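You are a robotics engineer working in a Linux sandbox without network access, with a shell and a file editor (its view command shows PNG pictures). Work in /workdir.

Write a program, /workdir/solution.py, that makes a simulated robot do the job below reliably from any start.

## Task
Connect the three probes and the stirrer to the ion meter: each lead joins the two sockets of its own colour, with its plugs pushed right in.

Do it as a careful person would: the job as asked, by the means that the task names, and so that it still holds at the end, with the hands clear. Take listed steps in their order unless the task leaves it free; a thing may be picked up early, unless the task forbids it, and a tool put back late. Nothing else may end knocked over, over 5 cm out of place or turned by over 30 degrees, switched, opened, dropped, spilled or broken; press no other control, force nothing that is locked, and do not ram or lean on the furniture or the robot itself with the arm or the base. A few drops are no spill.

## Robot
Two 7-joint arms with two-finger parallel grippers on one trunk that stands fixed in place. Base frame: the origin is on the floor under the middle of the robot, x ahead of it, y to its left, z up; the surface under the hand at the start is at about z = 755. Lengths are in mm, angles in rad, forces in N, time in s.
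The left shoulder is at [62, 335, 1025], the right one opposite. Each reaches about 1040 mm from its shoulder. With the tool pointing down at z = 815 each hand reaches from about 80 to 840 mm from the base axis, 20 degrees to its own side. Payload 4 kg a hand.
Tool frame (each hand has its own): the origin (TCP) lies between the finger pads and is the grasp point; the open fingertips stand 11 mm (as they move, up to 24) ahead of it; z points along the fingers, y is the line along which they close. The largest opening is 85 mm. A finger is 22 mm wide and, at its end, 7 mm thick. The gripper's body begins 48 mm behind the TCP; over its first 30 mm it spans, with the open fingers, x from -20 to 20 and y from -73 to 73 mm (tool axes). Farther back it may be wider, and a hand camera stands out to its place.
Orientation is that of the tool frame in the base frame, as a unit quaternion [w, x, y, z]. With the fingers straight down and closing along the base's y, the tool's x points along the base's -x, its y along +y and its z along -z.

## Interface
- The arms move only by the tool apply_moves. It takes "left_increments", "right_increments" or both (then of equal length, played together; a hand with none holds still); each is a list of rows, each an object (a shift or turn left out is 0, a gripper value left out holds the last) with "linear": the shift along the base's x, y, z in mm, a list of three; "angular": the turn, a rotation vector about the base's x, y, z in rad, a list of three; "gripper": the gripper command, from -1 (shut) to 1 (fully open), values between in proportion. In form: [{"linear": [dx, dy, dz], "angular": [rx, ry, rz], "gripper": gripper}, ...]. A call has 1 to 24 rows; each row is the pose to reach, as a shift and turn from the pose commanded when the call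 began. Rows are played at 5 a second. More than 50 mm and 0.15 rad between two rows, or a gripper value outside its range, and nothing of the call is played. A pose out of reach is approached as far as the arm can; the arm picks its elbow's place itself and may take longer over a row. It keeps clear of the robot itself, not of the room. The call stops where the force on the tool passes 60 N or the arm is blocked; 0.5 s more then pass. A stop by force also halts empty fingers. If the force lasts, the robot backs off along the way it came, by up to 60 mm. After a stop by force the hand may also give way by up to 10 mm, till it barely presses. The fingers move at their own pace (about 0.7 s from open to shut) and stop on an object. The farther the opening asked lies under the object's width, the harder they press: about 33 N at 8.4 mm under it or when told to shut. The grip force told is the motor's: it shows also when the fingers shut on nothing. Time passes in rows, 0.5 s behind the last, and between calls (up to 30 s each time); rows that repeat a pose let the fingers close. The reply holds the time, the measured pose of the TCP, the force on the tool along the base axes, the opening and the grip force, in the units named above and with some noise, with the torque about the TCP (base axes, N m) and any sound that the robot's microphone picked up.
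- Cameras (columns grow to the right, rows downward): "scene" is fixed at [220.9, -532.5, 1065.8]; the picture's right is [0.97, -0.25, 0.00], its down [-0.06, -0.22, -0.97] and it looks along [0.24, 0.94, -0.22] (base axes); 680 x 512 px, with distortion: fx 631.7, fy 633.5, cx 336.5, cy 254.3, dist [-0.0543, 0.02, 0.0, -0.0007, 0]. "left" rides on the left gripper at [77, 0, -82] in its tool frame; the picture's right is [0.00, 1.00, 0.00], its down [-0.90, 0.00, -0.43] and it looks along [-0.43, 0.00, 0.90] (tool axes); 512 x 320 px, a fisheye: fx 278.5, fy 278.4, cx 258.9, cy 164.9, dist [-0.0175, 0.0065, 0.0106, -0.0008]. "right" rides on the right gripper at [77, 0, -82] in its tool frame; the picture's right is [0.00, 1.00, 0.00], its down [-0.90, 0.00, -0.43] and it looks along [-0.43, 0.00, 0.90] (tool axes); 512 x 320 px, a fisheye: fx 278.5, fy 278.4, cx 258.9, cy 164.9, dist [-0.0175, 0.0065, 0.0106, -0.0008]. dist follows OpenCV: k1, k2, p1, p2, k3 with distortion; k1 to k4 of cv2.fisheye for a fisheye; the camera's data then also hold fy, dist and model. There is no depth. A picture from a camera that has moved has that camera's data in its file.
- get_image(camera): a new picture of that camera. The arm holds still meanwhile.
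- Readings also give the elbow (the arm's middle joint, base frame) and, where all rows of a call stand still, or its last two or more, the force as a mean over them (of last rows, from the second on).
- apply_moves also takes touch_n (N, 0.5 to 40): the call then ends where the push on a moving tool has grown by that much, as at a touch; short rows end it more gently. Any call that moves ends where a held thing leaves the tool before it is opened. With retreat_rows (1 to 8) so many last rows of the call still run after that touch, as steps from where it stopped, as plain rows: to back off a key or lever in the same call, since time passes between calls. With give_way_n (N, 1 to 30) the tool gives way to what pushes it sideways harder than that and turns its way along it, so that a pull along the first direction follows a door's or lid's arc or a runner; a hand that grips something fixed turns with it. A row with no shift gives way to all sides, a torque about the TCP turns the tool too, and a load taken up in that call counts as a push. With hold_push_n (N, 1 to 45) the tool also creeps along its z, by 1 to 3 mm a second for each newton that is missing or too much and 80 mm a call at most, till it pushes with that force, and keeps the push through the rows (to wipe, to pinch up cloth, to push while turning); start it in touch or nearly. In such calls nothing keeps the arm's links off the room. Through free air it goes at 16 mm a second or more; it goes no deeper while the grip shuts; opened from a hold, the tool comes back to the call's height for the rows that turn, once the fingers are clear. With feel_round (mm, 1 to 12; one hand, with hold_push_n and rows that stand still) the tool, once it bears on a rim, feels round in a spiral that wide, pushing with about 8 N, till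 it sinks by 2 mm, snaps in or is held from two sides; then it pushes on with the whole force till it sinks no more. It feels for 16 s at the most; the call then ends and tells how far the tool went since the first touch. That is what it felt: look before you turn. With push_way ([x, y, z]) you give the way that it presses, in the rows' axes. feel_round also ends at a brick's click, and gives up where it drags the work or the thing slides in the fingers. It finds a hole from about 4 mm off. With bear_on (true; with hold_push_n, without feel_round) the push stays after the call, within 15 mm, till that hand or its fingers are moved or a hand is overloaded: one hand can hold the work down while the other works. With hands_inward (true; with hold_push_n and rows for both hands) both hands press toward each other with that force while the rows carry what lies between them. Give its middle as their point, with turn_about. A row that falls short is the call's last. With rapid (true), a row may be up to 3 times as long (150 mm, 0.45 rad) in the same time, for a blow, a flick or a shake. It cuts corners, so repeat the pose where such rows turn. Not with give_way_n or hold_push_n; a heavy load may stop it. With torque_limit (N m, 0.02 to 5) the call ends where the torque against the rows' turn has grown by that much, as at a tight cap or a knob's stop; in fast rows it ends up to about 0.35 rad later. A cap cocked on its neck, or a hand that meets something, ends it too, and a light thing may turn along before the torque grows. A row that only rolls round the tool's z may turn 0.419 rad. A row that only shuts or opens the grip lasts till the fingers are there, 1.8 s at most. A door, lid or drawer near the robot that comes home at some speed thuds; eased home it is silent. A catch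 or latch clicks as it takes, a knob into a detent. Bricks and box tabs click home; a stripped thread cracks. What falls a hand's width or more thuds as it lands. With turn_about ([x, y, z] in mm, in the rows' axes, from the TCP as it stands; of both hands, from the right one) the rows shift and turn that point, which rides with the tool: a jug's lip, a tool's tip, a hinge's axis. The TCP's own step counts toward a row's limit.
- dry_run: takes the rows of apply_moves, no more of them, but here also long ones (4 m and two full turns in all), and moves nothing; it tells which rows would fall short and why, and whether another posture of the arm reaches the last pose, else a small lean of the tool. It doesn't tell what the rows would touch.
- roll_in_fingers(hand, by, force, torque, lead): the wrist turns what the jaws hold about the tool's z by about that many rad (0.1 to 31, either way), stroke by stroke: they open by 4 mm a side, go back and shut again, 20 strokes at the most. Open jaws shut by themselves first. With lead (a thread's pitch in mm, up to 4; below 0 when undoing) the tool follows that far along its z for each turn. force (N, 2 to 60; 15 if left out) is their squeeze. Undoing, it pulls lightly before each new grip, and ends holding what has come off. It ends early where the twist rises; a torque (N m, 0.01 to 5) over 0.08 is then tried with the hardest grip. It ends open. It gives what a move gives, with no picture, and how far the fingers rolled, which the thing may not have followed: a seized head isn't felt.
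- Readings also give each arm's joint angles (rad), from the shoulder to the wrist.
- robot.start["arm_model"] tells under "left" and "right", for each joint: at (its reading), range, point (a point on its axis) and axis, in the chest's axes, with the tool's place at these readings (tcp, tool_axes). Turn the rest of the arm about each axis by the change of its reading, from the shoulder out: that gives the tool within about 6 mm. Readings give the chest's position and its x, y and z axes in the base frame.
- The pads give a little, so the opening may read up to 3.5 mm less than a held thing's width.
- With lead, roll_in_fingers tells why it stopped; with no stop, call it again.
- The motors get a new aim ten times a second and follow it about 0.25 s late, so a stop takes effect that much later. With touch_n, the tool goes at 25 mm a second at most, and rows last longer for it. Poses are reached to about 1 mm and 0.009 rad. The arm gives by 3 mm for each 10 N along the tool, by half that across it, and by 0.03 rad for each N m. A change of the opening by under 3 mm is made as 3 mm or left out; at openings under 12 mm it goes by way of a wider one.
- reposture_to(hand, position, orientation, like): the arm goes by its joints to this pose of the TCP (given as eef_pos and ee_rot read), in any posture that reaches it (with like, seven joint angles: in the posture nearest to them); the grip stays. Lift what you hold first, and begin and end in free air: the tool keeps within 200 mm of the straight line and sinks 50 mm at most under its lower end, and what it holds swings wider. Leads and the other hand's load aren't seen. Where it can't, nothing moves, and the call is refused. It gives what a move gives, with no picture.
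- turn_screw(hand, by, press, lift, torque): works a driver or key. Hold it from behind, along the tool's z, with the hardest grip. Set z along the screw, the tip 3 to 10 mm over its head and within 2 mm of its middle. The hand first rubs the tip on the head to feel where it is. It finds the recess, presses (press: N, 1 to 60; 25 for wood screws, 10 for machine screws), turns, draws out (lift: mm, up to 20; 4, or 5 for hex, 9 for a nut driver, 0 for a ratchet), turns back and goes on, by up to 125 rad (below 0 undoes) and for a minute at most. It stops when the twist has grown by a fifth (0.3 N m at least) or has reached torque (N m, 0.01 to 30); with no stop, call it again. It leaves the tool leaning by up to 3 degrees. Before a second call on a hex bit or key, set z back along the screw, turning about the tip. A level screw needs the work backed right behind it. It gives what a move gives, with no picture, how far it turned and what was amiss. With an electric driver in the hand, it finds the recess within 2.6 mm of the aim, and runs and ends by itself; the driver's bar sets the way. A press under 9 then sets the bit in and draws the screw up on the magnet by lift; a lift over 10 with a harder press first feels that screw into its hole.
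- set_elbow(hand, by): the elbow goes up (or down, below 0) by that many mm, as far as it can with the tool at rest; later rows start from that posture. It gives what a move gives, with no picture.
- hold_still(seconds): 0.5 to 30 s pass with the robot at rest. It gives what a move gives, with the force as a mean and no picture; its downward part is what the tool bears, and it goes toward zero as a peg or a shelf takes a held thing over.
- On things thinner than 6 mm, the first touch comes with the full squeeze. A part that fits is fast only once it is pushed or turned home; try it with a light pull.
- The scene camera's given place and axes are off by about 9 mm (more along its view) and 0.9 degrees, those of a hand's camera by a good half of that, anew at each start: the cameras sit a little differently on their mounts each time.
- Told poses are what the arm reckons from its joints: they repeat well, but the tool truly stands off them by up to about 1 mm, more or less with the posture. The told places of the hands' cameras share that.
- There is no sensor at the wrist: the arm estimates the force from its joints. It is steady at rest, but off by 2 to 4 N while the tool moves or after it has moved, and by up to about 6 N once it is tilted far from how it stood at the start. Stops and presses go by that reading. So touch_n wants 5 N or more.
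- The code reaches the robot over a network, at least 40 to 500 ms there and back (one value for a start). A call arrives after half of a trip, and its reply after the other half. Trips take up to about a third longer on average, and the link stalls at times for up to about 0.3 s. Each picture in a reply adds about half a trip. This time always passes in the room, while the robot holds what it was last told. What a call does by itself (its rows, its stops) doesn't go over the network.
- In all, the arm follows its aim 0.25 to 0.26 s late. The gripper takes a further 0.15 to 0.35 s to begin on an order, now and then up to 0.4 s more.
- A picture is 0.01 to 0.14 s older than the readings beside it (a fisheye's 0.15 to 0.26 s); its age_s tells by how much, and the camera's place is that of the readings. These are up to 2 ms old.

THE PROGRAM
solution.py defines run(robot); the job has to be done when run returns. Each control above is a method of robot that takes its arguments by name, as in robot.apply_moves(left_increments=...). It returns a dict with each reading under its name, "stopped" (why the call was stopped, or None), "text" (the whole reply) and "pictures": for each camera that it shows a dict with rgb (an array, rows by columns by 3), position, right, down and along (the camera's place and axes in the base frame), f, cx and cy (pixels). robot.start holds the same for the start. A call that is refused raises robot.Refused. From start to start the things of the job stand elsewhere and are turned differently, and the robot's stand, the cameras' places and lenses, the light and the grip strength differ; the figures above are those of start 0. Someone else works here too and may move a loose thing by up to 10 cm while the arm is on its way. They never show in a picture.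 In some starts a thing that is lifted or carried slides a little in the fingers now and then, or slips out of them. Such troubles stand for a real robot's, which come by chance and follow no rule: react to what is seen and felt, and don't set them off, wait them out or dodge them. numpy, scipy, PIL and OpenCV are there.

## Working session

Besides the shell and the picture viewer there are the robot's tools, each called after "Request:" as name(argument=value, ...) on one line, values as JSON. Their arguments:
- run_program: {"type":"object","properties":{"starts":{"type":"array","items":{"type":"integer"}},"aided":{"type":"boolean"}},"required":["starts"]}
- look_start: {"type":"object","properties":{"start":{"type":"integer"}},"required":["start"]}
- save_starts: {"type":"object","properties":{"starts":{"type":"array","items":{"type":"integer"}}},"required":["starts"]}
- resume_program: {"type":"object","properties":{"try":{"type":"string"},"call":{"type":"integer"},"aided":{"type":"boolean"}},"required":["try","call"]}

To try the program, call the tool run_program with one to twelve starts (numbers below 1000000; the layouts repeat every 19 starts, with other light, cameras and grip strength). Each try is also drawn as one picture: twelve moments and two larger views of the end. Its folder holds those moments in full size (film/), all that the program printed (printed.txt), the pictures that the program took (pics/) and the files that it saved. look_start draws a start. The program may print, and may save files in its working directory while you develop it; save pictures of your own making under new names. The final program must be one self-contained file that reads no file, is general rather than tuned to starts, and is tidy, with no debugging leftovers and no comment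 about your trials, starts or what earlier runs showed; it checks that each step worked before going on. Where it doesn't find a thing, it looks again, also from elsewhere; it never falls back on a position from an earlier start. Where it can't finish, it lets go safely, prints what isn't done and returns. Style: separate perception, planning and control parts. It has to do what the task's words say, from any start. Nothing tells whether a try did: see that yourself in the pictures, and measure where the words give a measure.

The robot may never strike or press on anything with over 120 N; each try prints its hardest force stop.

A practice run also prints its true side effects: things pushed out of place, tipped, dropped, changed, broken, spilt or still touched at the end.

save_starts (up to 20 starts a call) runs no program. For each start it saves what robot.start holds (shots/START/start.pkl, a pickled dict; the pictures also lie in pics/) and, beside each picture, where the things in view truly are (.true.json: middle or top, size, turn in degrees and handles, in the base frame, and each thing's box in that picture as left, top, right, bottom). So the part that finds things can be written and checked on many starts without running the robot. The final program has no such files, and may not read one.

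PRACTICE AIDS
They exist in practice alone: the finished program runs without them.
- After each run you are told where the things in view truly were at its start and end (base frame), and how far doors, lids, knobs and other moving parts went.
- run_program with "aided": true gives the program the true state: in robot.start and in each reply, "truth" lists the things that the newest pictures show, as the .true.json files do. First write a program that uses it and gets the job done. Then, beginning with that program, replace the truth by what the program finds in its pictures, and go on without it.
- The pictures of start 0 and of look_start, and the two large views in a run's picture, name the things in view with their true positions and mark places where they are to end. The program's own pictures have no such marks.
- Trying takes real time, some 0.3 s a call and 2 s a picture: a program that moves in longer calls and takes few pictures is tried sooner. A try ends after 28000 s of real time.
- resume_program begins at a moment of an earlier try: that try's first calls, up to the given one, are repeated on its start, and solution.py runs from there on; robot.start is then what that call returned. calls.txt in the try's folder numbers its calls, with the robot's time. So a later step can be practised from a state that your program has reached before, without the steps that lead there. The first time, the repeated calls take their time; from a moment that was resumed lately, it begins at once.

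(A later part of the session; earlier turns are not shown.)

Request:
run_program(starts=[48213,120457,560011,867530,77001,33347,641288,218460,15003,812367,264580,702941])

```text
start 48213: the program ran to its end; ended at 4564 s after 3267 calls; force stops 0; side effects: gloves was pushed out of place; im stand was pushed out of place; im yellow lead b is still touched; im yellow lead is still touched; picture: runs/028_start48213/film.png
truly, at the start (base frame, mm): yellow lead middle [448.0, 204.0, 758.0]; yellow lead plug middle [430.0, -37.0, 761.0], turned -4.0 degrees; yellow lead plug middle [470.0, 445.0, 761.0], turned -5.0 degrees; blue lead middle [520.0, 160.0, 759.0]; blue lead plug middle [505.0, -81.0, 761.0], turned -9.0 degrees; blue lead plug middle [524.0, 400.0, 761.0], turned -4.0 degrees; red lead middle [514.0, 85.0, 758.0]; red lead plug middle [451.0, -145.0, 761.0], turned -16.0 degrees; red lead plug middle [550.0, 321.0, 761.0], turned -5.0 degrees; green lead middle [562.0, 91.0, 758.0]; green lead plug middle [519.0, -147.0, 761.0], turned -11.0 degrees; green lead plug middle [609.0, 328.0, 761.0], turned -11.0 degrees; liquid chromatograph power switch middle [625.0, -160.0, 809.0], turned to 24.0 degrees (shut 0.0, open 24.0); liquid chromatograph pump key middle [626.0, -220.0, 838.0], slid to -0.0 (shut 0.0, open 3.0); liquid chromatograph prime key middle [626.0, -270.0, 838.0], slid to -0.0 (shut 0.0, open 3.0); autosampler drawer middle [703.0, -252.0, 959.0], slid to 0.0 (shut 0.0, open 150.0)
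truly, at the end (base frame, mm): yellow lead middle [577.0, 369.0, 950.0]; yellow lead plug middle [494.0, 296.0, 815.0], turned -144.0 degrees; blue lead middle [581.0, 469.0, 879.0]; blue lead plug middle [530.0, 378.0, 815.0], turned 83.0 degrees; blue lead plug middle [685.0, 477.0, 957.0], turned 44.0 degrees; red lead middle [496.0, 379.0, 862.0]; red lead plug middle [476.0, 252.0, 815.0], turned -169.0 degrees; red lead plug middle [547.0, 448.0, 848.0], turned 68.0 degrees; green lead middle [533.0, 412.0, 887.0]; green lead plug middle [511.0, 336.0, 817.0], turned 89.0 degrees; probe stand middle [659.0, 445.0, 858.0], turned -113.0 degrees; ion meter middle [593.0, 276.0, 806.0], turned -113.0 degrees; liquid chromatograph pump key middle [626.0, -220.0, 838.0], slid to -0.0 (shut 0.0, open 3.0); box of nitrile gloves middle [1028.0, 446.0, 788.0], turned -94.0 degrees; autosampler drawer middle [703.0, -252.0, 959.0], slid to 0.0 (shut 0.0, open 150.0); liquid chromatograph power switch middle [625.0, -160.0, 809.0], turned to 24.0 degrees (shut 0.0, open 24.0)
truly, parts that move: liquid chromatograph power switch turns from 0 (shut) to 24 (open) degrees: 24 at the start, 24 to 24 on the way, 24 at the end; liquid chromatograph pump key slides from 0 (shut) to 3 (open) mm: -0 at the start, -0 to -0 on the way, -0 at the end; liquid chromatograph prime key slides from 0 (shut) to 3 (open) mm: -0 at the start, -0 to -0 on the way, -0 at the end; autosampler drawer slides from 0 (shut) to 150 (open) mm: 0 at the start, 0 to 0 on the way, 0 at the end; liquid chromatograph stop key slides from 0 (shut) to 3 (open) mm: -0 at the start, -0 to -0 on the way, -0 at the end; liquid chromatograph inject key slides from 0 (shut) to 3 (open) mm: -0 at the start,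 -0 to -0 on the way, -0 at the end; liquid chromatograph purge dial turns from 0 (shut) to 90 (open) degrees: 0 at the start, 0 to 0 on the way, 0 at the end; column cabinet drawer slides from 0 (shut) to 360 (open) mm: 0 at the start, 0 to 0 on the way, 0 at the end
 stand is not to be seen
the red socket of the probe stand is not where it was
the probe stand is not to be seen
the red plug does not go into the probe stand
the red socket of the probe stand is not where it was
the probe stand is not to be seen
the red plug does not go into the probe stand
the red socket of the probe stand is not where it was
the probe stand is not to be seen
the red plug does not go into the probe stand
the red plug does not go into the probe stand
the red socket of the probe stand is not where it was
the probe stand is not to be seen
the red plug does not go into the probe stand
the red plug does not go into the probe stand
the red socket of the probe stand is not where it was
the probe stand is not to be seen
the red plug does not go into the probe stand
the red socket of the probe stand is not where it was
the probe stand is not to be seen
the red socket of the probe stand is not where it was
the probe stand is not to be seen
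the red plug does not go into the probe stand
the left hand pulls on a lead that is caught
the left hand pulls on a lead that is caught
the left arm finds no way to [482.  51. 827.]
the red plug is to be taken anew
the red plug does not go into the probe stand
the red plug does not go into the probe stand
the red socket of the probe stand is not where it was
the probe stand is not to be seen
the red plug does not go into the probe stand
the red plug does not go into the probe stand
the left hand pulls on a lead that is caught
the left hand pulls on a lead that is caught
the red plug is to be taken anew
the red plug does not go into the probe stand
the red socket of the probe stand is not where it was
the probe stand is not to be seen
the red socket of the probe stand is not where it was
the probe stand is not to be seen
the red socket of the probe stand is not where it was
the left hand pulls on a lead that is caught
the left hand pulls on a lead that is caught
the probe stand is not to be seen
the fingers missed the red plug
the left hand pulls on a lead that is caught
the left hand pulls on a lead that is caught
the red plug does not go into the probe stand
the red socket of the probe stand is not where it was
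the probe stand is not to be seen
the red plug does not go into the probe stand
the red socket of the probe stand is not where it was
the probe stand is not to be seen
the red plug does not go into the probe stand
the red plug does not go into the probe stand
the left hand pulls on a lead that is caught

start 120457: the program ran to its end; ended at 1204 s after 587 calls; force stops 0; side effects: none; picture: runs/028_start120457/film.png
truly, at the start (base frame, mm): yellow lead middle [372.0, 91.0, 758.0]; yellow lead plug middle [401.0, -149.0, 761.0], turned 6.0 degrees; yellow lead plug middle [347.0, 331.0, 761.0], turned 7.0 degrees; blue lead middle [380.0, 130.0, 759.0]; blue lead plug middle [344.0, -105.0, 761.0], turned -2.0 degrees; blue lead plug middle [403.0, 368.0, 761.0], turned -1.0 degrees; red lead middle [415.0, 198.0, 758.0]; red lead plug middle [372.0, -40.0, 761.0], turned 73.0 degrees; red lead plug middle [449.0, 438.0, 761.0], turned -9.0 degrees; green lead middle [459.0, 130.0, 758.0]; green lead plug middle [444.0, -111.0, 761.0], turned -4.0 degrees; green lead plug middle [478.0, 371.0, 761.0], turned -4.0 degrees; liquid chromatograph power switch middle [525.0, -160.0, 809.0], turned to 24.0 degrees (shut 0.0, open 24.0); liquid chromatograph pump key middle [526.0, -220.0, 838.0], slid to -0.0 (shut 0.0, open 3.0); autosampler drawer middle [603.0, -252.0, 959.0], slid to 0.0 (shut 0.0, open 150.0); ion meter middle [629.0, 60.0, 794.0], turned -91.0 degrees
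truly, at the end (base frame, mm): yellow lead middle [502.0, 139.0, 860.0]; yellow lead plug middle [530.0, 39.0, 789.0], turned 37.0 degrees; yellow lead plug middle [598.0, 249.0, 933.0], turned 154.0 degrees; blue lead middle [532.0, 209.0, 898.0]; blue lead plug middle [531.0, 130.0, 789.0], turned 78.0 degrees; blue lead plug middle [606.0, 329.0, 933.0], turned 154.0 degrees; red lead middle [443.0, 120.0, 807.0]; red lead plug middle [529.0, -7.0, 789.0], turned 80.0 degrees; red lead plug middle [531.0, 256.0, 789.0], turned -97.0 degrees; green lead middle [499.0, 183.0, 869.0]; green lead plug middle [531.0, 85.0, 789.0], turned 75.0 degrees; green lead plug middle [602.0, 289.0, 933.0], turned -161.0 degrees; liquid chromatograph stop key middle [526.0, -415.0, 1103.0], slid to -0.0 (shut 0.0, open 3.0); liquid chromatograph inject key middle [526.0, -415.0, 1139.0], slid to -0.0 (shut 0.0, open 3.0); autosampler drawer middle [603.0, -252.0, 959.0], slid to 0.0 (shut 0.0, open 150.0); liquid chromatograph pump key middle [526.0, -220.0, 838.0], slid to -0.0 (shut 0.0, open 3.0)
truly, parts that move: liquid chromatograph power switch turns from 0 (shut) to 24 (open) degrees: 24 at the start, 24 to 24 on the way, 24 at the end; liquid chromatograph pump key slides from 0 (shut) to 3 (open) mm: -0 at the start, -0 to -0 on the way, -0 at the end; autosampler drawer slides from 0 (shut) to 150 (open) mm: 0 at the start, 0 to 0 on the way, 0 at the end; liquid chromatograph prime key slides from 0 (shut) to 3 (open) mm: -0 at the start, -0 to -0 on the way, -0 at the end; liquid chromatograph stop key slides from 0 (shut) to 3 (open) mm: -0 at the start, -0 to -0 on the way, -0 at the end; liquid chromatograph inject key slides from 0 (shut) to 3 (open) mm: -0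 at the start, -0 to -0 on the way, -0 at the end; column cabinet drawer slides from 0 (shut) to 360 (open) mm: 0 at the start, 0 to 0 on the way, 0 at the end
the left arm finds no way to [ 580.  259. 1008.]

start 560011: the program ran to its end; ended at 876 s after 523 calls; force stops 0; side effects: none; picture: runs/028_start560011/film.png
truly, at the start (base frame, mm): yellow lead middle [443.0, 174.0, 758.0]; yellow lead plug middle [460.0, -64.0, 761.0], turned 2.0 degrees; yellow lead plug middle [414.0, 409.0, 761.0], turned 0.0 degrees; blue lead middle [429.0, 251.0, 758.0]; blue lead plug middle [428.0, 10.0, 761.0], turned 0.0 degrees; blue lead plug middle [430.0, 492.0, 761.0], turned 2.0 degrees; red lead middle [501.0, 217.0, 758.0]; red lead plug middle [515.0, -24.0, 761.0], turned 3.0 degrees; red lead plug middle [490.0, 459.0, 761.0], turned 3.0 degrees; green lead middle [538.0, 261.0, 758.0]; green lead plug middle [559.0, 20.0, 761.0], turned 5.0 degrees; green lead plug middle [521.0, 502.0, 761.0], turned 5.0 degrees; autosampler drawer middle [653.0, -202.0, 959.0], slid to 0.0 (shut 0.0, open 150.0); liquid chromatograph pump key middle [576.0, -170.0, 838.0], slid to -0.0 (shut 0.0, open 3.0); liquid chromatograph power switch middle [575.0, -110.0, 809.0], turned to 24.0 degrees (shut 0.0, open 24.0); liquid chromatograph prime key middle [576.0, -220.0, 838.0], slid to -0.0 (shut 0.0, open 3.0)
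truly, at the end (base frame, mm): yellow lead middle [615.0, 213.0, 855.0]; yellow lead plug middle [647.0, 103.0, 789.0], turned 36.0 degrees; yellow lead plug middle [680.0, 313.0, 934.0], turned 162.0 degrees; blue lead middle [606.0, 295.0, 858.0]; blue lead plug middle [648.0, 195.0, 789.0], turned 84.0 degrees; blue lead plug middle [670.0, 393.0, 933.0], turned 163.0 degrees; red lead middle [520.0, 164.0, 771.0]; red lead plug middle [646.0, 57.0, 789.0], turned 87.0 degrees; red lead plug middle [613.0, 305.0, 789.0], turned -82.0 degrees; green lead middle [608.0, 276.0, 839.0]; green lead plug middle [648.0, 149.0, 789.0], turned -60.0 degrees; green lead plug middle [675.0, 353.0, 934.0], turned 163.0 degrees; autosampler drawer middle [653.0, -202.0, 959.0], slid to 0.0 (shut 0.0, open 150.0); liquid chromatograph prime key middle [576.0, -220.0, 838.0], slid to -0.0 (shut 0.0, open 3.0); liquid chromatograph pump key middle [576.0, -170.0, 838.0], slid to -0.0 (shut 0.0, open 3.0); liquid chromatograph power switch middle [575.0, -110.0, 809.0], turned to 24.0 degrees (shut 0.0, open 24.0)
truly, parts that move: autosampler drawer slides from 0 (shut) to 150 (open) mm: 0 at the start, 0 to 0 on the way, 0 at the end; liquid chromatograph pump key slides from 0 (shut) to 3 (open) mm: -0 at the start, -0 to -0 on the way, -0 at the end; liquid chromatograph power switch turns from 0 (shut) to 24 (open) degrees: 24 at the start, 24 to 24 on the way, 24 at the end; liquid chromatograph prime key slides from 0 (shut) to 3 (open) mm: -0 at the start, -0 to -0 on the way, -0 at the end; liquid chromatograph stop key slides from 0 (shut) to 3 (open) mm: -0 at the start, -0 to -0 on the way, -0 at the end; liquid chromatograph inject key slides from 0 (shut) to 3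 (open) mm: -0 at the start, -0 to -0 on the way, -0 at the end; column cabinet drawer slides from 0 (shut) to 360 (open) mm: 0 at the start, 0 to 0 on the way, 0 at the end

start 867530: the program ran to its end; ended at 946 s after 548 calls; force stops 0; side effects: none; picture: runs/028_start867530/film.png
truly, at the start (base frame, mm): yellow lead middle [362.0, 217.0, 758.0]; yellow lead plug middle [332.0, -23.0, 761.0], turned -12.0 degrees; yellow lead plug middle [376.0, 458.0, 761.0], turned -2.0 degrees; blue lead middle [382.0, 107.0, 757.0]; blue lead plug middle [347.0, -132.0, 761.0], turned -10.0 degrees; blue lead plug middle [428.0, 344.0, 761.0], turned -4.0 degrees; red lead middle [433.0, 99.0, 758.0]; red lead plug middle [483.0, -135.0, 761.0], turned 14.0 degrees; red lead plug middle [377.0, 333.0, 761.0], turned 29.0 degrees; green lead middle [462.0, 213.0, 758.0]; green lead plug middle [473.0, -29.0, 761.0], turned 2.0 degrees; green lead plug middle [456.0, 454.0, 761.0], turned 2.0 degrees; autosampler drawer middle [603.0, -252.0, 959.0], slid to 0.0 (shut 0.0, open 150.0); liquid chromatograph power switch middle [525.0, -160.0, 809.0], turned to 24.0 degrees (shut 0.0, open 24.0); liquid chromatograph pump key middle [526.0, -220.0, 838.0], slid to -0.0 (shut 0.0, open 3.0); liquid chromatograph prime key middle [526.0, -270.0, 838.0], slid to -0.0 (shut 0.0, open 3.0)
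truly, at the end (base frame, mm): yellow lead middle [559.0, 196.0, 854.0]; yellow lead plug middle [565.0, 75.0, 789.0], turned -34.0 degrees; yellow lead plug middle [624.0, 287.0, 933.0], turned 167.0 degrees; blue lead middle [538.0, 272.0, 857.0]; blue lead plug middle [586.0, 164.0, 789.0], turned 71.0 degrees; blue lead plug middle [608.0, 366.0, 933.0], turned 168.0 degrees; red lead middle [442.0, 143.0, 770.0]; red lead plug middle [554.0, 30.0, 789.0], turned 26.0 degrees; red lead plug middle [558.0, 274.0, 789.0], turned -80.0 degrees; green lead middle [553.0, 251.0, 839.0]; green lead plug middle [575.0, 120.0, 788.0], turned 61.0 degrees; green lead plug middle [616.0, 326.0, 934.0], turned 167.0 degrees; liquid chromatograph stop key middle [526.0, -415.0, 1103.0], slid to -0.0 (shut 0.0, open 3.0); autosampler drawer middle [603.0, -252.0, 959.0], slid to 0.0 (shut 0.0, open 150.0); liquid chromatograph pump key middle [526.0, -220.0, 838.0], slid to -0.0 (shut 0.0, open 3.0); liquid chromatograph prime key middle [526.0, -270.0, 838.0], slid to -0.0 (shut 0.0, open 3.0)
truly, parts that move: autosampler drawer slides from 0 (shut) to 150 (open) mm: 0 at the start, 0 to 0 on the way, 0 at the end; liquid chromatograph power switch turns from 0 (shut) to 24 (open) degrees: 24 at the start, 24 to 24 on the way, 24 at the end; liquid chromatograph pump key slides from 0 (shut) to 3 (open) mm: -0 at the start, -0 to -0 on the way, -0 at the end; liquid chromatograph prime key slides from 0 (shut) to 3 (open) mm: -0 at the start, -0 to -0 on the way, -0 at the end; liquid chromatograph stop key slides from 0 (shut) to 3 (open) mm: -0 at the start, -0 to -0 on the way, -0 at the end; liquid chromatograph inject key slides from 0 (shut) to 3 (open) mm: -0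 at the start, -0 to -0 on the way, -0 at the end; column cabinet drawer slides from 0 (shut) to 360 (open) mm: 0 at the start, 0 to 0 on the way, 0 at the end; liquid chromatograph purge dial turns from 0 (shut) to 90 (open) degrees: 0 at the start, 0 to 0 on the way, 0 at the end
the yellow plug is no longer where it was

start 77001: the program ran to its end; ended at 849 s after 535 calls; force stops 0; side effects: none; picture: runs/028_start77001/film.png
truly, at the start (base frame, mm): yellow lead middle [356.0, 85.0, 758.0]; yellow lead plug middle [371.0, -156.0, 761.0], turned 3.0 degrees; yellow lead plug middle [345.0, 327.0, 761.0], turned 3.0 degrees; blue lead middle [397.0, 158.0, 758.0]; blue lead plug middle [406.0, -84.0, 761.0], turned 2.0 degrees; blue lead plug middle [391.0, 399.0, 761.0], turned 2.0 degrees; red lead middle [469.0, 130.0, 758.0]; red lead plug middle [474.0, -112.0, 761.0], turned 1.0 degrees; red lead plug middle [468.0, 372.0, 761.0], turned 1.0 degrees; green lead middle [501.0, 203.0, 758.0]; green lead plug middle [495.0, -39.0, 761.0], turned -2.0 degrees; green lead plug middle [511.0, 444.0, 761.0], turned -2.0 degrees; probe stand middle [677.0, 338.0, 837.0], turned -91.0 degrees; autosampler drawer middle [603.0, -252.0, 959.0], slid to 0.0 (shut 0.0, open 150.0); liquid chromatograph power switch middle [525.0, -160.0, 809.0], turned to 24.0 degrees (shut 0.0, open 24.0); liquid chromatograph pump key middle [526.0, -220.0, 838.0], slid to -0.0 (shut 0.0, open 3.0)
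truly, at the end (base frame, mm): yellow lead middle [568.0, 191.0, 862.0]; yellow lead plug middle [565.0, 67.0, 789.0], turned -30.0 degrees; yellow lead plug middle [651.0, 298.0, 933.0], turned 155.0 degrees; blue lead middle [561.0, 276.0, 865.0]; blue lead plug middle [571.0, 159.0, 789.0], turned 51.0 degrees; blue lead plug middle [651.0, 378.0, 933.0], turned 155.0 degrees; red lead middle [474.0, 137.0, 775.0]; red lead plug middle [561.0, 21.0, 789.0], turned 45.0 degrees; red lead plug middle [583.0, 298.0, 789.0], turned -90.0 degrees; green lead middle [551.0, 238.0, 854.0]; green lead plug middle [568.0, 113.0, 789.0], turned 36.0 degrees; green lead plug middle [651.0, 338.0, 933.0], turned 155.0 degrees; autosampler drawer middle [603.0, -252.0, 959.0], slid to 0.0 (shut 0.0, open 150.0); liquid chromatograph prime key middle [526.0, -270.0, 838.0], slid to -0.0 (shut 0.0, open 3.0); liquid chromatograph power switch middle [525.0, -160.0, 809.0], turned to 24.0 degrees (shut 0.0, open 24.0); liquid chromatograph purge dial middle [504.0, -420.0, 825.0], turned to 0.0 degrees (shut 0.0, open 90.0)
truly, parts that move: autosampler drawer slides from 0 (shut) to 150 (open) mm: 0 at the start, 0 to 0 on the way, 0 at the end; liquid chromatograph power switch turns from 0 (shut) to 24 (open) degrees: 24 at the start, 24 to 24 on the way, 24 at the end; liquid chromatograph pump key slides from 0 (shut) to 3 (open) mm: -0 at the start, -0 to -0 on the way, -0 at the end; liquid chromatograph stop key slides from 0 (shut) to 3 (open) mm: -0 at the start, -0 to -0 on the way, -0 at the end; liquid chromatograph prime key slides from 0 (shut) to 3 (open) mm: -0 at the start, -0 to -0 on the way, -0 at the end; liquid chromatograph inject key slides from 0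 (shut) to 3 (open) mm: -0 at the start, -0 to -0 on the way, -0 at the end; column cabinet drawer slides from 0 (shut) to 360 (open) mm: 0 at the start, 0 to 0 on the way, 0 at the end; liquid chromatograph purge dial turns from 0 (shut) to 90 (open) degrees: 0 at the start, 0 to 0 on the way, 0 at the end

start 33347: the program ran to its end; ended at 935 s after 533 calls; force stops 0; side effects: none; picture: runs/028_start33347/film.png
truly, at the start (base frame, mm): yellow lead middle [370.0, 201.0, 759.0]; yellow lead plug middle [383.0, -40.0, 761.0], turned 133.0 degrees; yellow lead plug middle [355.0, 443.0, 761.0], turned 169.0 degrees; blue lead middle [342.0, 110.0, 758.0]; blue lead plug middle [356.0, -131.0, 761.0], turned 4.0 degrees; blue lead plug middle [332.0, 351.0, 761.0], turned 2.0 degrees; red lead middle [426.0, 216.0, 758.0]; red lead plug middle [449.0, -25.0, 761.0], turned 5.0 degrees; red lead plug middle [408.0, 457.0, 761.0], turned 5.0 degrees; green lead middle [468.0, 154.0, 758.0]; green lead plug middle [463.0, -88.0, 761.0], turned -1.0 degrees; green lead plug middle [476.0, 396.0, 761.0], turned -1.0 degrees; liquid chromatograph power switch middle [525.0, -160.0, 809.0], turned to 24.0 degrees (shut 0.0, open 24.0); liquid chromatograph pump key middle [526.0, -220.0, 838.0], slid to -0.0 (shut 0.0, open 3.0); autosampler drawer middle [603.0, -252.0, 959.0], slid to 0.0 (shut 0.0, open 150.0); liquid chromatograph prime key middle [526.0, -270.0, 838.0], slid to -0.0 (shut 0.0, open 3.0)
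truly, at the end (base frame, mm): yellow lead middle [551.0, 190.0, 846.0]; yellow lead plug middle [554.0, 29.0, 789.0], turned -176.0 degrees; yellow lead plug middle [623.0, 272.0, 933.0], turned -10.0 degrees; blue lead middle [531.0, 232.0, 876.0]; blue lead plug middle [541.0, 120.0, 789.0], turned 79.0 degrees; blue lead plug middle [605.0, 349.0, 934.0], turned -147.0 degrees; red lead middle [463.0, 103.0, 781.0]; red lead plug middle [561.0, -17.0, 789.0], turned 23.0 degrees; red lead plug middle [558.0, 256.0, 789.0], turned -79.0 degrees; green lead middle [528.0, 190.0, 860.0]; green lead plug middle [548.0, 74.0, 789.0], turned 58.0 degrees; green lead plug middle [614.0, 310.0, 933.0], turned 168.0 degrees; autosampler drawer middle [603.0, -252.0, 959.0], slid to 0.0 (shut 0.0, open 150.0); liquid chromatograph prime key middle [526.0, -270.0, 838.0], slid to -0.0 (shut 0.0, open 3.0); liquid chromatograph power switch middle [525.0, -160.0, 809.0], turned to 24.0 degrees (shut 0.0, open 24.0); water eluent bottle middle [730.0, -220.0, 1301.0], turned -90.0 degrees
truly, parts that move: liquid chromatograph power switch turns from 0 (shut) to 24 (open) degrees: 24 at the start, 24 to 24 on the way, 24 at the end; liquid chromatograph pump key slides from 0 (shut) to 3 (open) mm: -0 at the start, -0 to -0 on the way, -0 at the end; autosampler drawer slides from 0 (shut) to 150 (open) mm: 0 at the start, 0 to 0 on the way, 0 at the end; liquid chromatograph prime key slides from 0 (shut) to 3 (open) mm: -0 at the start, -0 to -0 on the way, -0 at the end; liquid chromatograph stop key slides from 0 (shut) to 3 (open) mm: -0 at the start, -0 to -0 on the way, -0 at the end; liquid chromatograph inject key slides from 0 (shut) to 3 (open) mm: -0 at the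 start, -0 to -0 on the way, -0 at the end; liquid chromatograph purge dial turns from 0 (shut) to 90 (open) degrees: 0 at the start, 0 to 0 on the way, 0 at the end

start 641288: the program ran to its end; ended at 941 s after 510 calls; force stops 0; side effects: none; picture: runs/028_start641288/film.png
truly, at the start (base frame, mm): yellow lead middle [411.0, 228.0, 758.0]; yellow lead plug middle [406.0, -13.0, 761.0], turned -1.0 degrees; yellow lead plug middle [420.0, 470.0, 761.0], turned -2.0 degrees; blue lead middle [462.0, 272.0, 758.0]; blue lead plug middle [455.0, 30.0, 761.0], turned -2.0 degrees; blue lead plug middle [473.0, 514.0, 761.0], turned -2.0 degrees; red lead middle [526.0, 190.0, 759.0]; red lead plug middle [527.0, -49.0, 761.0], turned 2.0 degrees; red lead plug middle [533.0, 429.0, 761.0], turned -9.0 degrees; green lead middle [506.0, 245.0, 758.0]; green lead plug middle [510.0, 6.0, 761.0], turned 10.0 degrees; green lead plug middle [519.0, 486.0, 761.0], turned -2.0 degrees; liquid chromatograph power switch middle [575.0, -60.0, 809.0], turned to 24.0 degrees (shut 0.0, open 24.0); liquid chromatograph pump key middle [576.0, -120.0, 838.0], slid to -0.0 (shut 0.0, open 3.0); liquid chromatograph prime key middle [576.0, -170.0, 838.0], slid to -0.0 (shut 0.0, open 3.0); autosampler drawer middle [653.0, -152.0, 959.0], slid to 0.0 (shut 0.0, open 150.0)
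truly, at the end (base frame, mm): yellow lead middle [577.0, 259.0, 853.0]; yellow lead plug middle [611.0, 141.0, 789.0], turned 74.0 degrees; yellow lead plug middle [646.0, 355.0, 933.0], turned 162.0 degrees; blue lead middle [582.0, 337.0, 860.0]; blue lead plug middle [630.0, 231.0, 789.0], turned 76.0 degrees; blue lead plug middle [636.0, 434.0, 933.0], turned -153.0 degrees; red lead middle [479.0, 226.0, 772.0]; red lead plug middle [601.0, 96.0, 789.0], turned 22.0 degrees; red lead plug middle [579.0, 346.0, 789.0], turned -87.0 degrees; green lead middle [582.0, 297.0, 846.0]; green lead plug middle [621.0, 186.0, 789.0], turned 74.0 degrees; green lead plug middle [641.0, 394.0, 933.0], turned 163.0 degrees; liquid chromatograph prime key middle [576.0, -170.0, 838.0], slid to -0.0 (shut 0.0, open 3.0); autosampler drawer middle [653.0, -152.0, 959.0], slid to 0.0 (shut 0.0, open 150.0); liquid chromatograph pump key middle [576.0, -120.0, 838.0], slid to -0.0 (shut 0.0, open 3.0); liquid chromatograph purge dial middle [554.0, -320.0, 825.0], turned to 0.0 degrees (shut 0.0, open 90.0)
truly, parts that move: liquid chromatograph power switch turns from 0 (shut) to 24 (open) degrees: 24 at the start, 24 to 24 on the way, 24 at the end; liquid chromatograph pump key slides from 0 (shut) to 3 (open) mm: -0 at the start, -0 to -0 on the way, -0 at the end; liquid chromatograph prime key slides from 0 (shut) to 3 (open) mm: -0 at the start, -0 to -0 on the way, -0 at the end; autosampler drawer slides from 0 (shut) to 150 (open) mm: 0 at the start, 0 to 0 on the way, 0 at the end; liquid chromatograph stop key slides from 0 (shut) to 3 (open) mm: -0 at the start, -0 to -0 on the way, -0 at the end; liquid chromatograph inject key slides from 0 (shut) to 3 (open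) mm: -0 at the start, -0 to -0 on the way, -0 at the end; liquid chromatograph purge dial turns from 0 (shut) to 90 (open) degrees: 0 at the start, 0 to 0 on the way, 0 at the end

start 218460: the program ran to its end; ended at 977 s after 527 calls; force stops 0; side effects: none; picture: runs/028_start218460/film.png
truly, at the start (base frame, mm): yellow lead middle [286.0, 127.0, 758.0]; yellow lead plug middle [302.0, -114.0, 761.0], turned 3.0 degrees; yellow lead plug middle [275.0, 369.0, 761.0], turned 3.0 degrees; blue lead middle [318.0, 226.0, 758.0]; blue lead plug middle [333.0, -16.0, 761.0], turned 3.0 degrees; blue lead plug middle [307.0, 467.0, 761.0], turned 3.0 degrees; red lead middle [391.0, 179.0, 758.0]; red lead plug middle [387.0, -63.0, 761.0], turned -1.0 degrees; red lead plug middle [399.0, 421.0, 761.0], turned -1.0 degrees; green lead middle [453.0, 260.0, 758.0]; green lead plug middle [448.0, 18.0, 761.0], turned -1.0 degrees; green lead plug middle [462.0, 501.0, 761.0], turned -1.0 degrees; autosampler drawer middle [553.0, -202.0, 959.0], slid to 0.0 (shut 0.0, open 150.0); liquid chromatograph pump key middle [476.0, -170.0, 838.0], slid to -0.0 (shut 0.0, open 3.0); liquid chromatograph power switch middle [475.0, -110.0, 809.0], turned to 24.0 degrees (shut 0.0, open 24.0); liquid chromatograph prime key middle [476.0, -220.0, 838.0], slid to -0.0 (shut 0.0, open 3.0)
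truly, at the end (base frame, mm): yellow lead middle [478.0, 214.0, 858.0]; yellow lead plug middle [484.0, 104.0, 789.0], turned -34.0 degrees; yellow lead plug middle [563.0, 303.0, 933.0], turned 148.0 degrees; blue lead middle [478.0, 297.0, 861.0]; blue lead plug middle [495.0, 195.0, 789.0], turned 81.0 degrees; blue lead plug middle [566.0, 382.0, 933.0], turned 155.0 degrees; red lead middle [377.0, 164.0, 773.0]; red lead plug middle [478.0, 58.0, 789.0], turned 58.0 degrees; red lead plug middle [495.0, 305.0, 789.0], turned -92.0 degrees; green lead middle [472.0, 265.0, 847.0]; green lead plug middle [490.0, 149.0, 789.0], turned 42.0 degrees; green lead plug middle [564.0, 342.0, 933.0], turned 155.0 degrees; liquid chromatograph stop key middle [476.0, -365.0, 1103.0], slid to -0.0 (shut 0.0, open 3.0); liquid chromatograph inject key middle [476.0, -365.0, 1139.0], slid to -0.0 (shut 0.0, open 3.0); autosampler drawer middle [553.0, -202.0, 959.0], slid to 0.0 (shut 0.0, open 150.0); liquid chromatograph prime key middle [476.0, -220.0, 838.0], slid to -0.0 (shut 0.0, open 3.0)
truly, parts that move: autosampler drawer slides from 0 (shut) to 150 (open) mm: 0 at the start, 0 to 0 on the way, 0 at the end; liquid chromatograph pump key slides from 0 (shut) to 3 (open) mm: -0 at the start, -0 to -0 on the way, -0 at the end; liquid chromatograph power switch turns from 0 (shut) to 24 (open) degrees: 24 at the start, 24 to 24 on the way, 24 at the end; liquid chromatograph prime key slides from 0 (shut) to 3 (open) mm: -0 at the start, -0 to -0 on the way, -0 at the end; liquid chromatograph stop key slides from 0 (shut) to 3 (open) mm: -0 at the start, -0 to -0 on the way, -0 at the end; liquid chromatograph inject key slides from 0 (shut) to 3 (open) mm: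 -0 at the start, -0 to -0 on the way, -0 at the end; liquid chromatograph purge dial turns from 0 (shut) to 90 (open) degrees: 0 at the start, 0 to 0 on the way, 0 at the end

start 15003: the program ran to its end; ended at 897 s after 510 calls; force stops 0; side effects: none; picture: runs/028_start15003/film.png
truly, at the start (base frame, mm): yellow lead middle [359.0, 167.0, 758.0]; yellow lead plug middle [369.0, -75.0, 761.0], turned 2.0 degrees; yellow lead plug middle [354.0, 409.0, 761.0], turned 2.0 degrees; blue lead middle [472.0, 80.0, 758.0]; blue lead plug middle [464.0, -162.0, 761.0], turned -2.0 degrees; blue lead plug middle [483.0, 321.0, 761.0], turned -2.0 degrees; red lead middle [430.0, 98.0, 758.0]; red lead plug middle [430.0, -143.0, 761.0], turned 0.0 degrees; red lead plug middle [433.0, 340.0, 761.0], turned 0.0 degrees; green lead middle [505.0, 215.0, 758.0]; green lead plug middle [502.0, -27.0, 761.0], turned -1.0 degrees; green lead plug middle [512.0, 456.0, 761.0], turned -1.0 degrees; liquid chromatograph power switch middle [525.0, -160.0, 809.0], turned to 24.0 degrees (shut 0.0, open 24.0); liquid chromatograph pump key middle [526.0, -220.0, 838.0], slid to -0.0 (shut 0.0, open 3.0); autosampler drawer middle [603.0, -252.0, 959.0], slid to 0.0 (shut 0.0, open 150.0); liquid chromatograph prime key middle [526.0, -270.0, 838.0], slid to -0.0 (shut 0.0, open 3.0)
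truly, at the end (base frame, mm): yellow lead middle [535.0, 151.0, 854.0]; yellow lead plug middle [565.0, 32.0, 789.0], turned 10.0 degrees; yellow lead plug middle [598.0, 275.0, 933.0], turned 155.0 degrees; blue lead middle [545.0, 250.0, 872.0]; blue lead plug middle [544.0, 121.0, 789.0], turned 137.0 degrees; blue lead plug middle [599.0, 355.0, 933.0], turned -70.0 degrees; red lead middle [462.0, 127.0, 777.0]; red lead plug middle [576.0, -13.0, 789.0], turned -19.0 degrees; red lead plug middle [531.0, 275.0, 789.0], turned -91.0 degrees; green lead middle [525.0, 194.0, 852.0]; green lead plug middle [555.0, 77.0, 789.0], turned -47.0 degrees; green lead plug middle [598.0, 315.0, 933.0], turned 155.0 degrees; liquid chromatograph stop key middle [526.0, -415.0, 1103.0], slid to -0.0 (shut 0.0, open 3.0); liquid chromatograph inject key middle [526.0, -415.0, 1139.0], slid to -0.0 (shut 0.0, open 3.0); autosampler drawer middle [603.0, -252.0, 959.0], slid to 0.0 (shut 0.0, open 150.0); liquid chromatograph pump key middle [526.0, -220.0, 838.0], slid to -0.0 (shut 0.0, open 3.0)
truly, parts that move: liquid chromatograph power switch turns from 0 (shut) to 24 (open) degrees: 24 at the start, 24 to 24 on the way, 24 at the end; liquid chromatograph pump key slides from 0 (shut) to 3 (open) mm: -0 at the start, -0 to -0 on the way, -0 at the end; autosampler drawer slides from 0 (shut) to 150 (open) mm: 0 at the start, 0 to 0 on the way, 0 at the end; liquid chromatograph prime key slides from 0 (shut) to 3 (open) mm: -0 at the start, -0 to -0 on the way, -0 at the end; liquid chromatograph stop key slides from 0 (shut) to 3 (open) mm: -0 at the start, -0 to -0 on the way, -0 at the end; liquid chromatograph inject key slides from 0 (shut) to 3 (open) mm: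 -0 at the start, -0 to -0 on the way, -0 at the end; liquid chromatograph purge dial turns from 0 (shut) to 90 (open) degrees: 0 at the start, 0 to 0 on the way, 0 at the end

start 812367: the program ran to its end; ended at 868 s after 508 calls; force stops 0; side effects: none; picture: runs/028_start812367/film.png
truly, at the start (base frame, mm): yellow lead middle [355.0, 147.0, 758.0]; yellow lead plug middle [365.0, -95.0, 761.0], turned 2.0 degrees; yellow lead plug middle [348.0, 389.0, 761.0], turned 2.0 degrees; blue lead middle [377.0, 254.0, 758.0]; blue lead plug middle [378.0, 12.0, 761.0], turned 0.0 degrees; blue lead plug middle [380.0, 495.0, 761.0], turned 0.0 degrees; red lead middle [442.0, 232.0, 758.0]; red lead plug middle [452.0, -9.0, 761.0], turned 2.0 degrees; red lead plug middle [437.0, 474.0, 761.0], turned 2.0 degrees; green lead middle [485.0, 152.0, 758.0]; green lead plug middle [466.0, -89.0, 761.0], turned -5.0 degrees; green lead plug middle [508.0, 392.0, 761.0], turned -5.0 degrees; autosampler drawer middle [603.0, -202.0, 959.0], slid to 0.0 (shut 0.0, open 150.0); liquid chromatograph pump key middle [526.0, -170.0, 838.0], slid to -0.0 (shut 0.0, open 3.0); liquid chromatograph power switch middle [525.0, -110.0, 809.0], turned to 24.0 degrees (shut 0.0, open 24.0); liquid chromatograph prime key middle [526.0, -220.0, 838.0], slid to -0.0 (shut 0.0, open 3.0)
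truly, at the end (base frame, mm): yellow lead middle [562.0, 199.0, 841.0]; yellow lead plug middle [566.0, 83.0, 788.0], turned 53.0 degrees; yellow lead plug middle [634.0, 269.0, 933.0], turned 154.0 degrees; blue lead middle [555.0, 275.0, 857.0]; blue lead plug middle [602.0, 167.0, 789.0], turned 65.0 degrees; blue lead plug middle [635.0, 349.0, 933.0], turned 156.0 degrees; red lead middle [484.0, 213.0, 771.0]; red lead plug middle [549.0, 40.0, 789.0], turned 65.0 degrees; red lead plug middle [567.0, 270.0, 789.0], turned -88.0 degrees; green lead middle [567.0, 253.0, 830.0]; green lead plug middle [585.0, 125.0, 789.0], turned 64.0 degrees; green lead plug middle [635.0, 309.0, 933.0], turned -116.0 degrees; liquid chromatograph stop key middle [526.0, -365.0, 1103.0], slid to -0.0 (shut 0.0, open 3.0); liquid chromatograph inject key middle [526.0, -365.0, 1139.0], slid to -0.0 (shut 0.0, open 3.0); autosampler drawer middle [603.0, -202.0, 959.0], slid to 0.0 (shut 0.0, open 150.0); liquid chromatograph prime key middle [526.0, -220.0, 838.0], slid to -0.0 (shut 0.0, open 3.0)
truly, parts that move: autosampler drawer slides from 0 (shut) to 150 (open) mm: 0 at the start, 0 to 0 on the way, 0 at the end; liquid chromatograph pump key slides from 0 (shut) to 3 (open) mm: -0 at the start, -0 to -0 on the way, -0 at the end; liquid chromatograph power switch turns from 0 (shut) to 24 (open) degrees: 24 at the start, 24 to 24 on the way, 24 at the end; liquid chromatograph prime key slides from 0 (shut) to 3 (open) mm: -0 at the start, -0 to -0 on the way, -0 at the end; liquid chromatograph stop key slides from 0 (shut) to 3 (open) mm: -0 at the start, -0 to -0 on the way, -0 at the end; liquid chromatograph inject key slides from 0 (shut) to 3 (open) mm: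 -0 at the start, -0 to -0 on the way, -0 at the end

start 264580: the program ran to its end; ended at 905 s after 581 calls; force stops 0; side effects: none; picture: runs/028_start264580/film.png
truly, at the start (base frame, mm): yellow lead middle [443.0, 174.0, 758.0]; yellow lead plug middle [460.0, -64.0, 761.0], turned 2.0 degrees; yellow lead plug middle [414.0, 409.0, 761.0], turned 0.0 degrees; blue lead middle [429.0, 251.0, 758.0]; blue lead plug middle [428.0, 10.0, 761.0], turned 0.0 degrees; blue lead plug middle [430.0, 492.0, 761.0], turned 2.0 degrees; red lead middle [501.0, 217.0, 758.0]; red lead plug middle [515.0, -24.0, 761.0], turned 3.0 degrees; red lead plug middle [490.0, 459.0, 761.0], turned 3.0 degrees; green lead middle [538.0, 261.0, 758.0]; green lead plug middle [559.0, 20.0, 761.0], turned 5.0 degrees; green lead plug middle [521.0, 502.0, 761.0], turned 5.0 degrees; autosampler drawer middle [653.0, -202.0, 959.0], slid to 0.0 (shut 0.0, open 150.0); liquid chromatograph pump key middle [576.0, -170.0, 838.0], slid to -0.0 (shut 0.0, open 3.0); liquid chromatograph power switch middle [575.0, -110.0, 809.0], turned to 24.0 degrees (shut 0.0, open 24.0); liquid chromatograph stop key middle [576.0, -365.0, 1103.0], slid to -0.0 (shut 0.0, open 3.0)
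truly, at the end (base frame, mm): yellow lead middle [615.0, 213.0, 855.0]; yellow lead plug middle [647.0, 103.0, 789.0], turned 9.0 degrees; yellow lead plug middle [680.0, 314.0, 934.0], turned 162.0 degrees; blue lead middle [606.0, 295.0, 858.0]; blue lead plug middle [649.0, 195.0, 789.0], turned 83.0 degrees; blue lead plug middle [670.0, 393.0, 934.0], turned 163.0 degrees; red lead middle [520.0, 161.0, 771.0]; red lead plug middle [646.0, 57.0, 789.0], turned 88.0 degrees; red lead plug middle [613.0, 305.0, 789.0], turned -83.0 degrees; green lead middle [608.0, 275.0, 841.0]; green lead plug middle [648.0, 149.0, 789.0], turned 39.0 degrees; green lead plug middle [675.0, 354.0, 934.0], turned 162.0 degrees; autosampler drawer middle [653.0, -202.0, 959.0], slid to 0.0 (shut 0.0, open 150.0); liquid chromatograph prime key middle [576.0, -220.0, 838.0], slid to -0.0 (shut 0.0, open 3.0); liquid chromatograph pump key middle [576.0, -170.0, 838.0], slid to -0.0 (shut 0.0, open 3.0); liquid chromatograph power switch middle [575.0, -110.0, 809.0], turned to 24.0 degrees (shut 0.0, open 24.0)
truly, parts that move: autosampler drawer slides from 0 (shut) to 150 (open) mm: 0 at the start, 0 to 0 on the way, 0 at the end; liquid chromatograph pump key slides from 0 (shut) to 3 (open) mm: -0 at the start, -0 to -0 on the way, -0 at the end; liquid chromatograph power switch turns from 0 (shut) to 24 (open) degrees: 24 at the start, 24 to 24 on the way, 24 at the end; liquid chromatograph stop key slides from 0 (shut) to 3 (open) mm: -0 at the start, -0 to -0 on the way, -0 at the end; liquid chromatograph prime key slides from 0 (shut) to 3 (open) mm: -0 at the start, -0 to -0 on the way, -0 at the end; liquid chromatograph inject key slides from 0 (shut) to 3 (open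) mm: -0 at the start, -0 to -0 on the way, -0 at the end; column cabinet drawer slides from 0 (shut) to 360 (open) mm: 0 at the start, 0 to 0 on the way, 0 at the end
the fingers missed the green plug

start 702941: the program ran to its end; ended at 848 s after 515 calls; force stops 0; side effects: none; picture: runs/028_start702941/film.png
truly, at the start (base frame, mm): yellow lead middle [286.0, 127.0, 758.0]; yellow lead plug middle [302.0, -114.0, 761.0], turned 3.0 degrees; yellow lead plug middle [275.0, 369.0, 761.0], turned 3.0 degrees; blue lead middle [318.0, 226.0, 758.0]; blue lead plug middle [333.0, -16.0, 761.0], turned 3.0 degrees; blue lead plug middle [307.0, 467.0, 761.0], turned 3.0 degrees; red lead middle [391.0, 179.0, 758.0]; red lead plug middle [387.0, -63.0, 761.0], turned -1.0 degrees; red lead plug middle [399.0, 421.0, 761.0], turned -1.0 degrees; green lead middle [453.0, 260.0, 758.0]; green lead plug middle [448.0, 18.0, 761.0], turned -1.0 degrees; green lead plug middle [462.0, 501.0, 761.0], turned -1.0 degrees; liquid chromatograph power switch middle [475.0, -110.0, 809.0], turned to 24.0 degrees (shut 0.0, open 24.0); liquid chromatograph pump key middle [476.0, -170.0, 838.0], slid to -0.0 (shut 0.0, open 3.0); autosampler drawer middle [553.0, -202.0, 959.0], slid to 0.0 (shut 0.0, open 150.0); ion meter middle [584.0, 114.0, 794.0], turned -97.0 degrees
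truly, at the end (base frame, mm): yellow lead middle [478.0, 213.0, 858.0]; yellow lead plug middle [484.0, 104.0, 789.0], turned 2.0 degrees; yellow lead plug middle [563.0, 302.0, 934.0], turned 147.0 degrees; blue lead middle [479.0, 297.0, 860.0]; blue lead plug middle [495.0, 195.0, 789.0], turned 77.0 degrees; blue lead plug middle [567.0, 382.0, 934.0], turned 155.0 degrees; red lead middle [378.0, 164.0, 773.0]; red lead plug middle [478.0, 58.0, 789.0], turned 36.0 degrees; red lead plug middle [495.0, 305.0, 789.0], turned -92.0 degrees; green lead middle [473.0, 266.0, 847.0]; green lead plug middle [490.0, 149.0, 789.0], turned 72.0 degrees; green lead plug middle [565.0, 342.0, 934.0], turned 155.0 degrees; liquid chromatograph stop key middle [476.0, -365.0, 1103.0], slid to -0.0 (shut 0.0, open 3.0); liquid chromatograph inject key middle [476.0, -365.0, 1139.0], slid to -0.0 (shut 0.0, open 3.0); autosampler drawer middle [553.0, -202.0, 959.0], slid to 0.0 (shut 0.0, open 150.0); liquid chromatograph prime key middle [476.0, -220.0, 838.0], slid to -0.0 (shut 0.0, open 3.0)
truly, parts that move: liquid chromatograph power switch turns from 0 (shut) to 24 (open) degrees: 24 at the start, 24 to 24 on the way, 24 at the end; liquid chromatograph pump key slides from 0 (shut) to 3 (open) mm: -0 at the start, -0 to -0 on the way, -0 at the end; autosampler drawer slides from 0 (shut) to 150 (open) mm: 0 at the start, 0 to 0 on the way, 0 at the end; liquid chromatograph prime key slides from 0 (shut) to 3 (open) mm: -0 at the start, -0 to -0 on the way, -0 at the end; liquid chromatograph stop key slides from 0 (shut) to 3 (open) mm: -0 at the start, -0 to -0 on the way, -0 at the end; liquid chromatograph inject key slides from 0 (shut) to 3 (open) mm: -0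 at the start, -0 to -0 on the way, -0 at the end; column cabinet drawer slides from 0 (shut) to 360 (open) mm: 0 at the start, 0 to 0 on the way, 0 at the end; liquid chromatograph purge dial turns from 0 (shut) to 90 (open) degrees: 0 at the start, 0 to 0 on the way, 0 at the end
```

```bash
cd /workdir && ls runs/028_start48213 && head -30 runs/028_start48213/printed.txt && wc -l runs/028_start48213/printed.txt runs/028_start48213/calls.txt && ls runs/028_start48213/pics | wc -l && cat dev/calls.py | head -40; cat dev/show.py | head -40; cat dev/dbg.sh
```

```text
calls.txt
film
film.png
pics
printed.txt
solution.py
the red plug does not go into the probe stand
the red plug does not go into the probe stand
the red plug does not go into the probe stand
the red plug is to be taken anew
the red plug does not go into the probe stand
the red plug does not go into the probe stand
the red plug does not go into the probe stand
the red plug is to be taken anew
the red plug does not go into the probe stand
the red plug does not go into the probe stand
the red plug does not go into the probe stand
the red plug is to be taken anew
the red plug does not go into the probe stand
the red plug does not go into the probe stand
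the red plug does not go into the probe stand
the red plug is to be taken anew
the red plug does not go into the probe stand
the red plug does not go into the probe stand
the red plug does not go into the probe stand
the red plug is to be taken anew
the red plug does not go into the probe stand
the red plug does not go into the probe stand
the red plug does not go into the probe stand
the red plug is to be taken anew
the red plug is no longer where it was
the red plug does not go into the probe stand
the red socket of the probe stand is not where it was
the probe stand is not to be seen
the red plug does not go into the probe stand
the red socket of the probe stand is not where it was
   91 runs/028_start48213/printed.txt
 3266 runs/028_start48213/calls.txt
 3357 total
756
import sys,pickle,numpy as np
np.set_printoptions(precision=1,suppress=True,linewidth=200)
run,side=sys.argv[1],sys.argv[2]
log=pickle.load(open(f'runs/{run}/log.pkl','rb'))
for i in range(int(sys.argv[3]),int(sys.argv[4])):
    n,kw,r=log[i]
    rows=kw.get(side+'_increments')
    ex=[l[:230] for l in r.get('text','').split('\n') if not l.startswith(('left_','right_','chest','time','left joints','right joints','taken','stops so'))]
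    print(i,n[:5],round(r.get('time',0),1),np.array(rows[-1]['linear']) if rows else '',{k:(np.round(v,2).tolist() if isinstance(v,(list,float)) else v) for k,v in kw.items() if 'incr' not in k and k not in('position','orientation','like','hand','camera')},r.get(side+'_eef_pos'),r.get(side+'_contact_force'),r.get(side+'_opening'),*ex)
# show.py run call call ... : montage of the pictures taken at these calls
import sys
exec(open('/workdir/dev/load.py').read())
pics,log=load(sys.argv[1]); want=[int(a) for a in sys.argv[2:]]
ims=[]
for w in want:
    p=min(pics,key=lambda p:abs(p['call']-w)); im=p['pic']['rgb'].copy(); cv2.putText(im,str(p['call']),(4,16),0,0.55,(255,0,255),2); ims.append(im)
mont(ims,min(3,len(ims)))
#!/bin/bash
# dbg.sh run starts... : compact debug text
r=$1; shift
for s in "$@"; do echo "=== $s"; grep -v -E "right ion meter|right chromatograph|left probe stand|MOVED|probe .* moved| mount " runs/${r}_start$s/debug.txt | sed -E 's/  +/ /g; s/\[ /[/g; s/ \]/]/g; s/T\(ax,side,top\)/T/; s/tilt\/skew \[25\. 0\.\] 0.0 cost 0.0 //; s/; the commanded pose.*//' | cut -c1-${W:-260}; done
```

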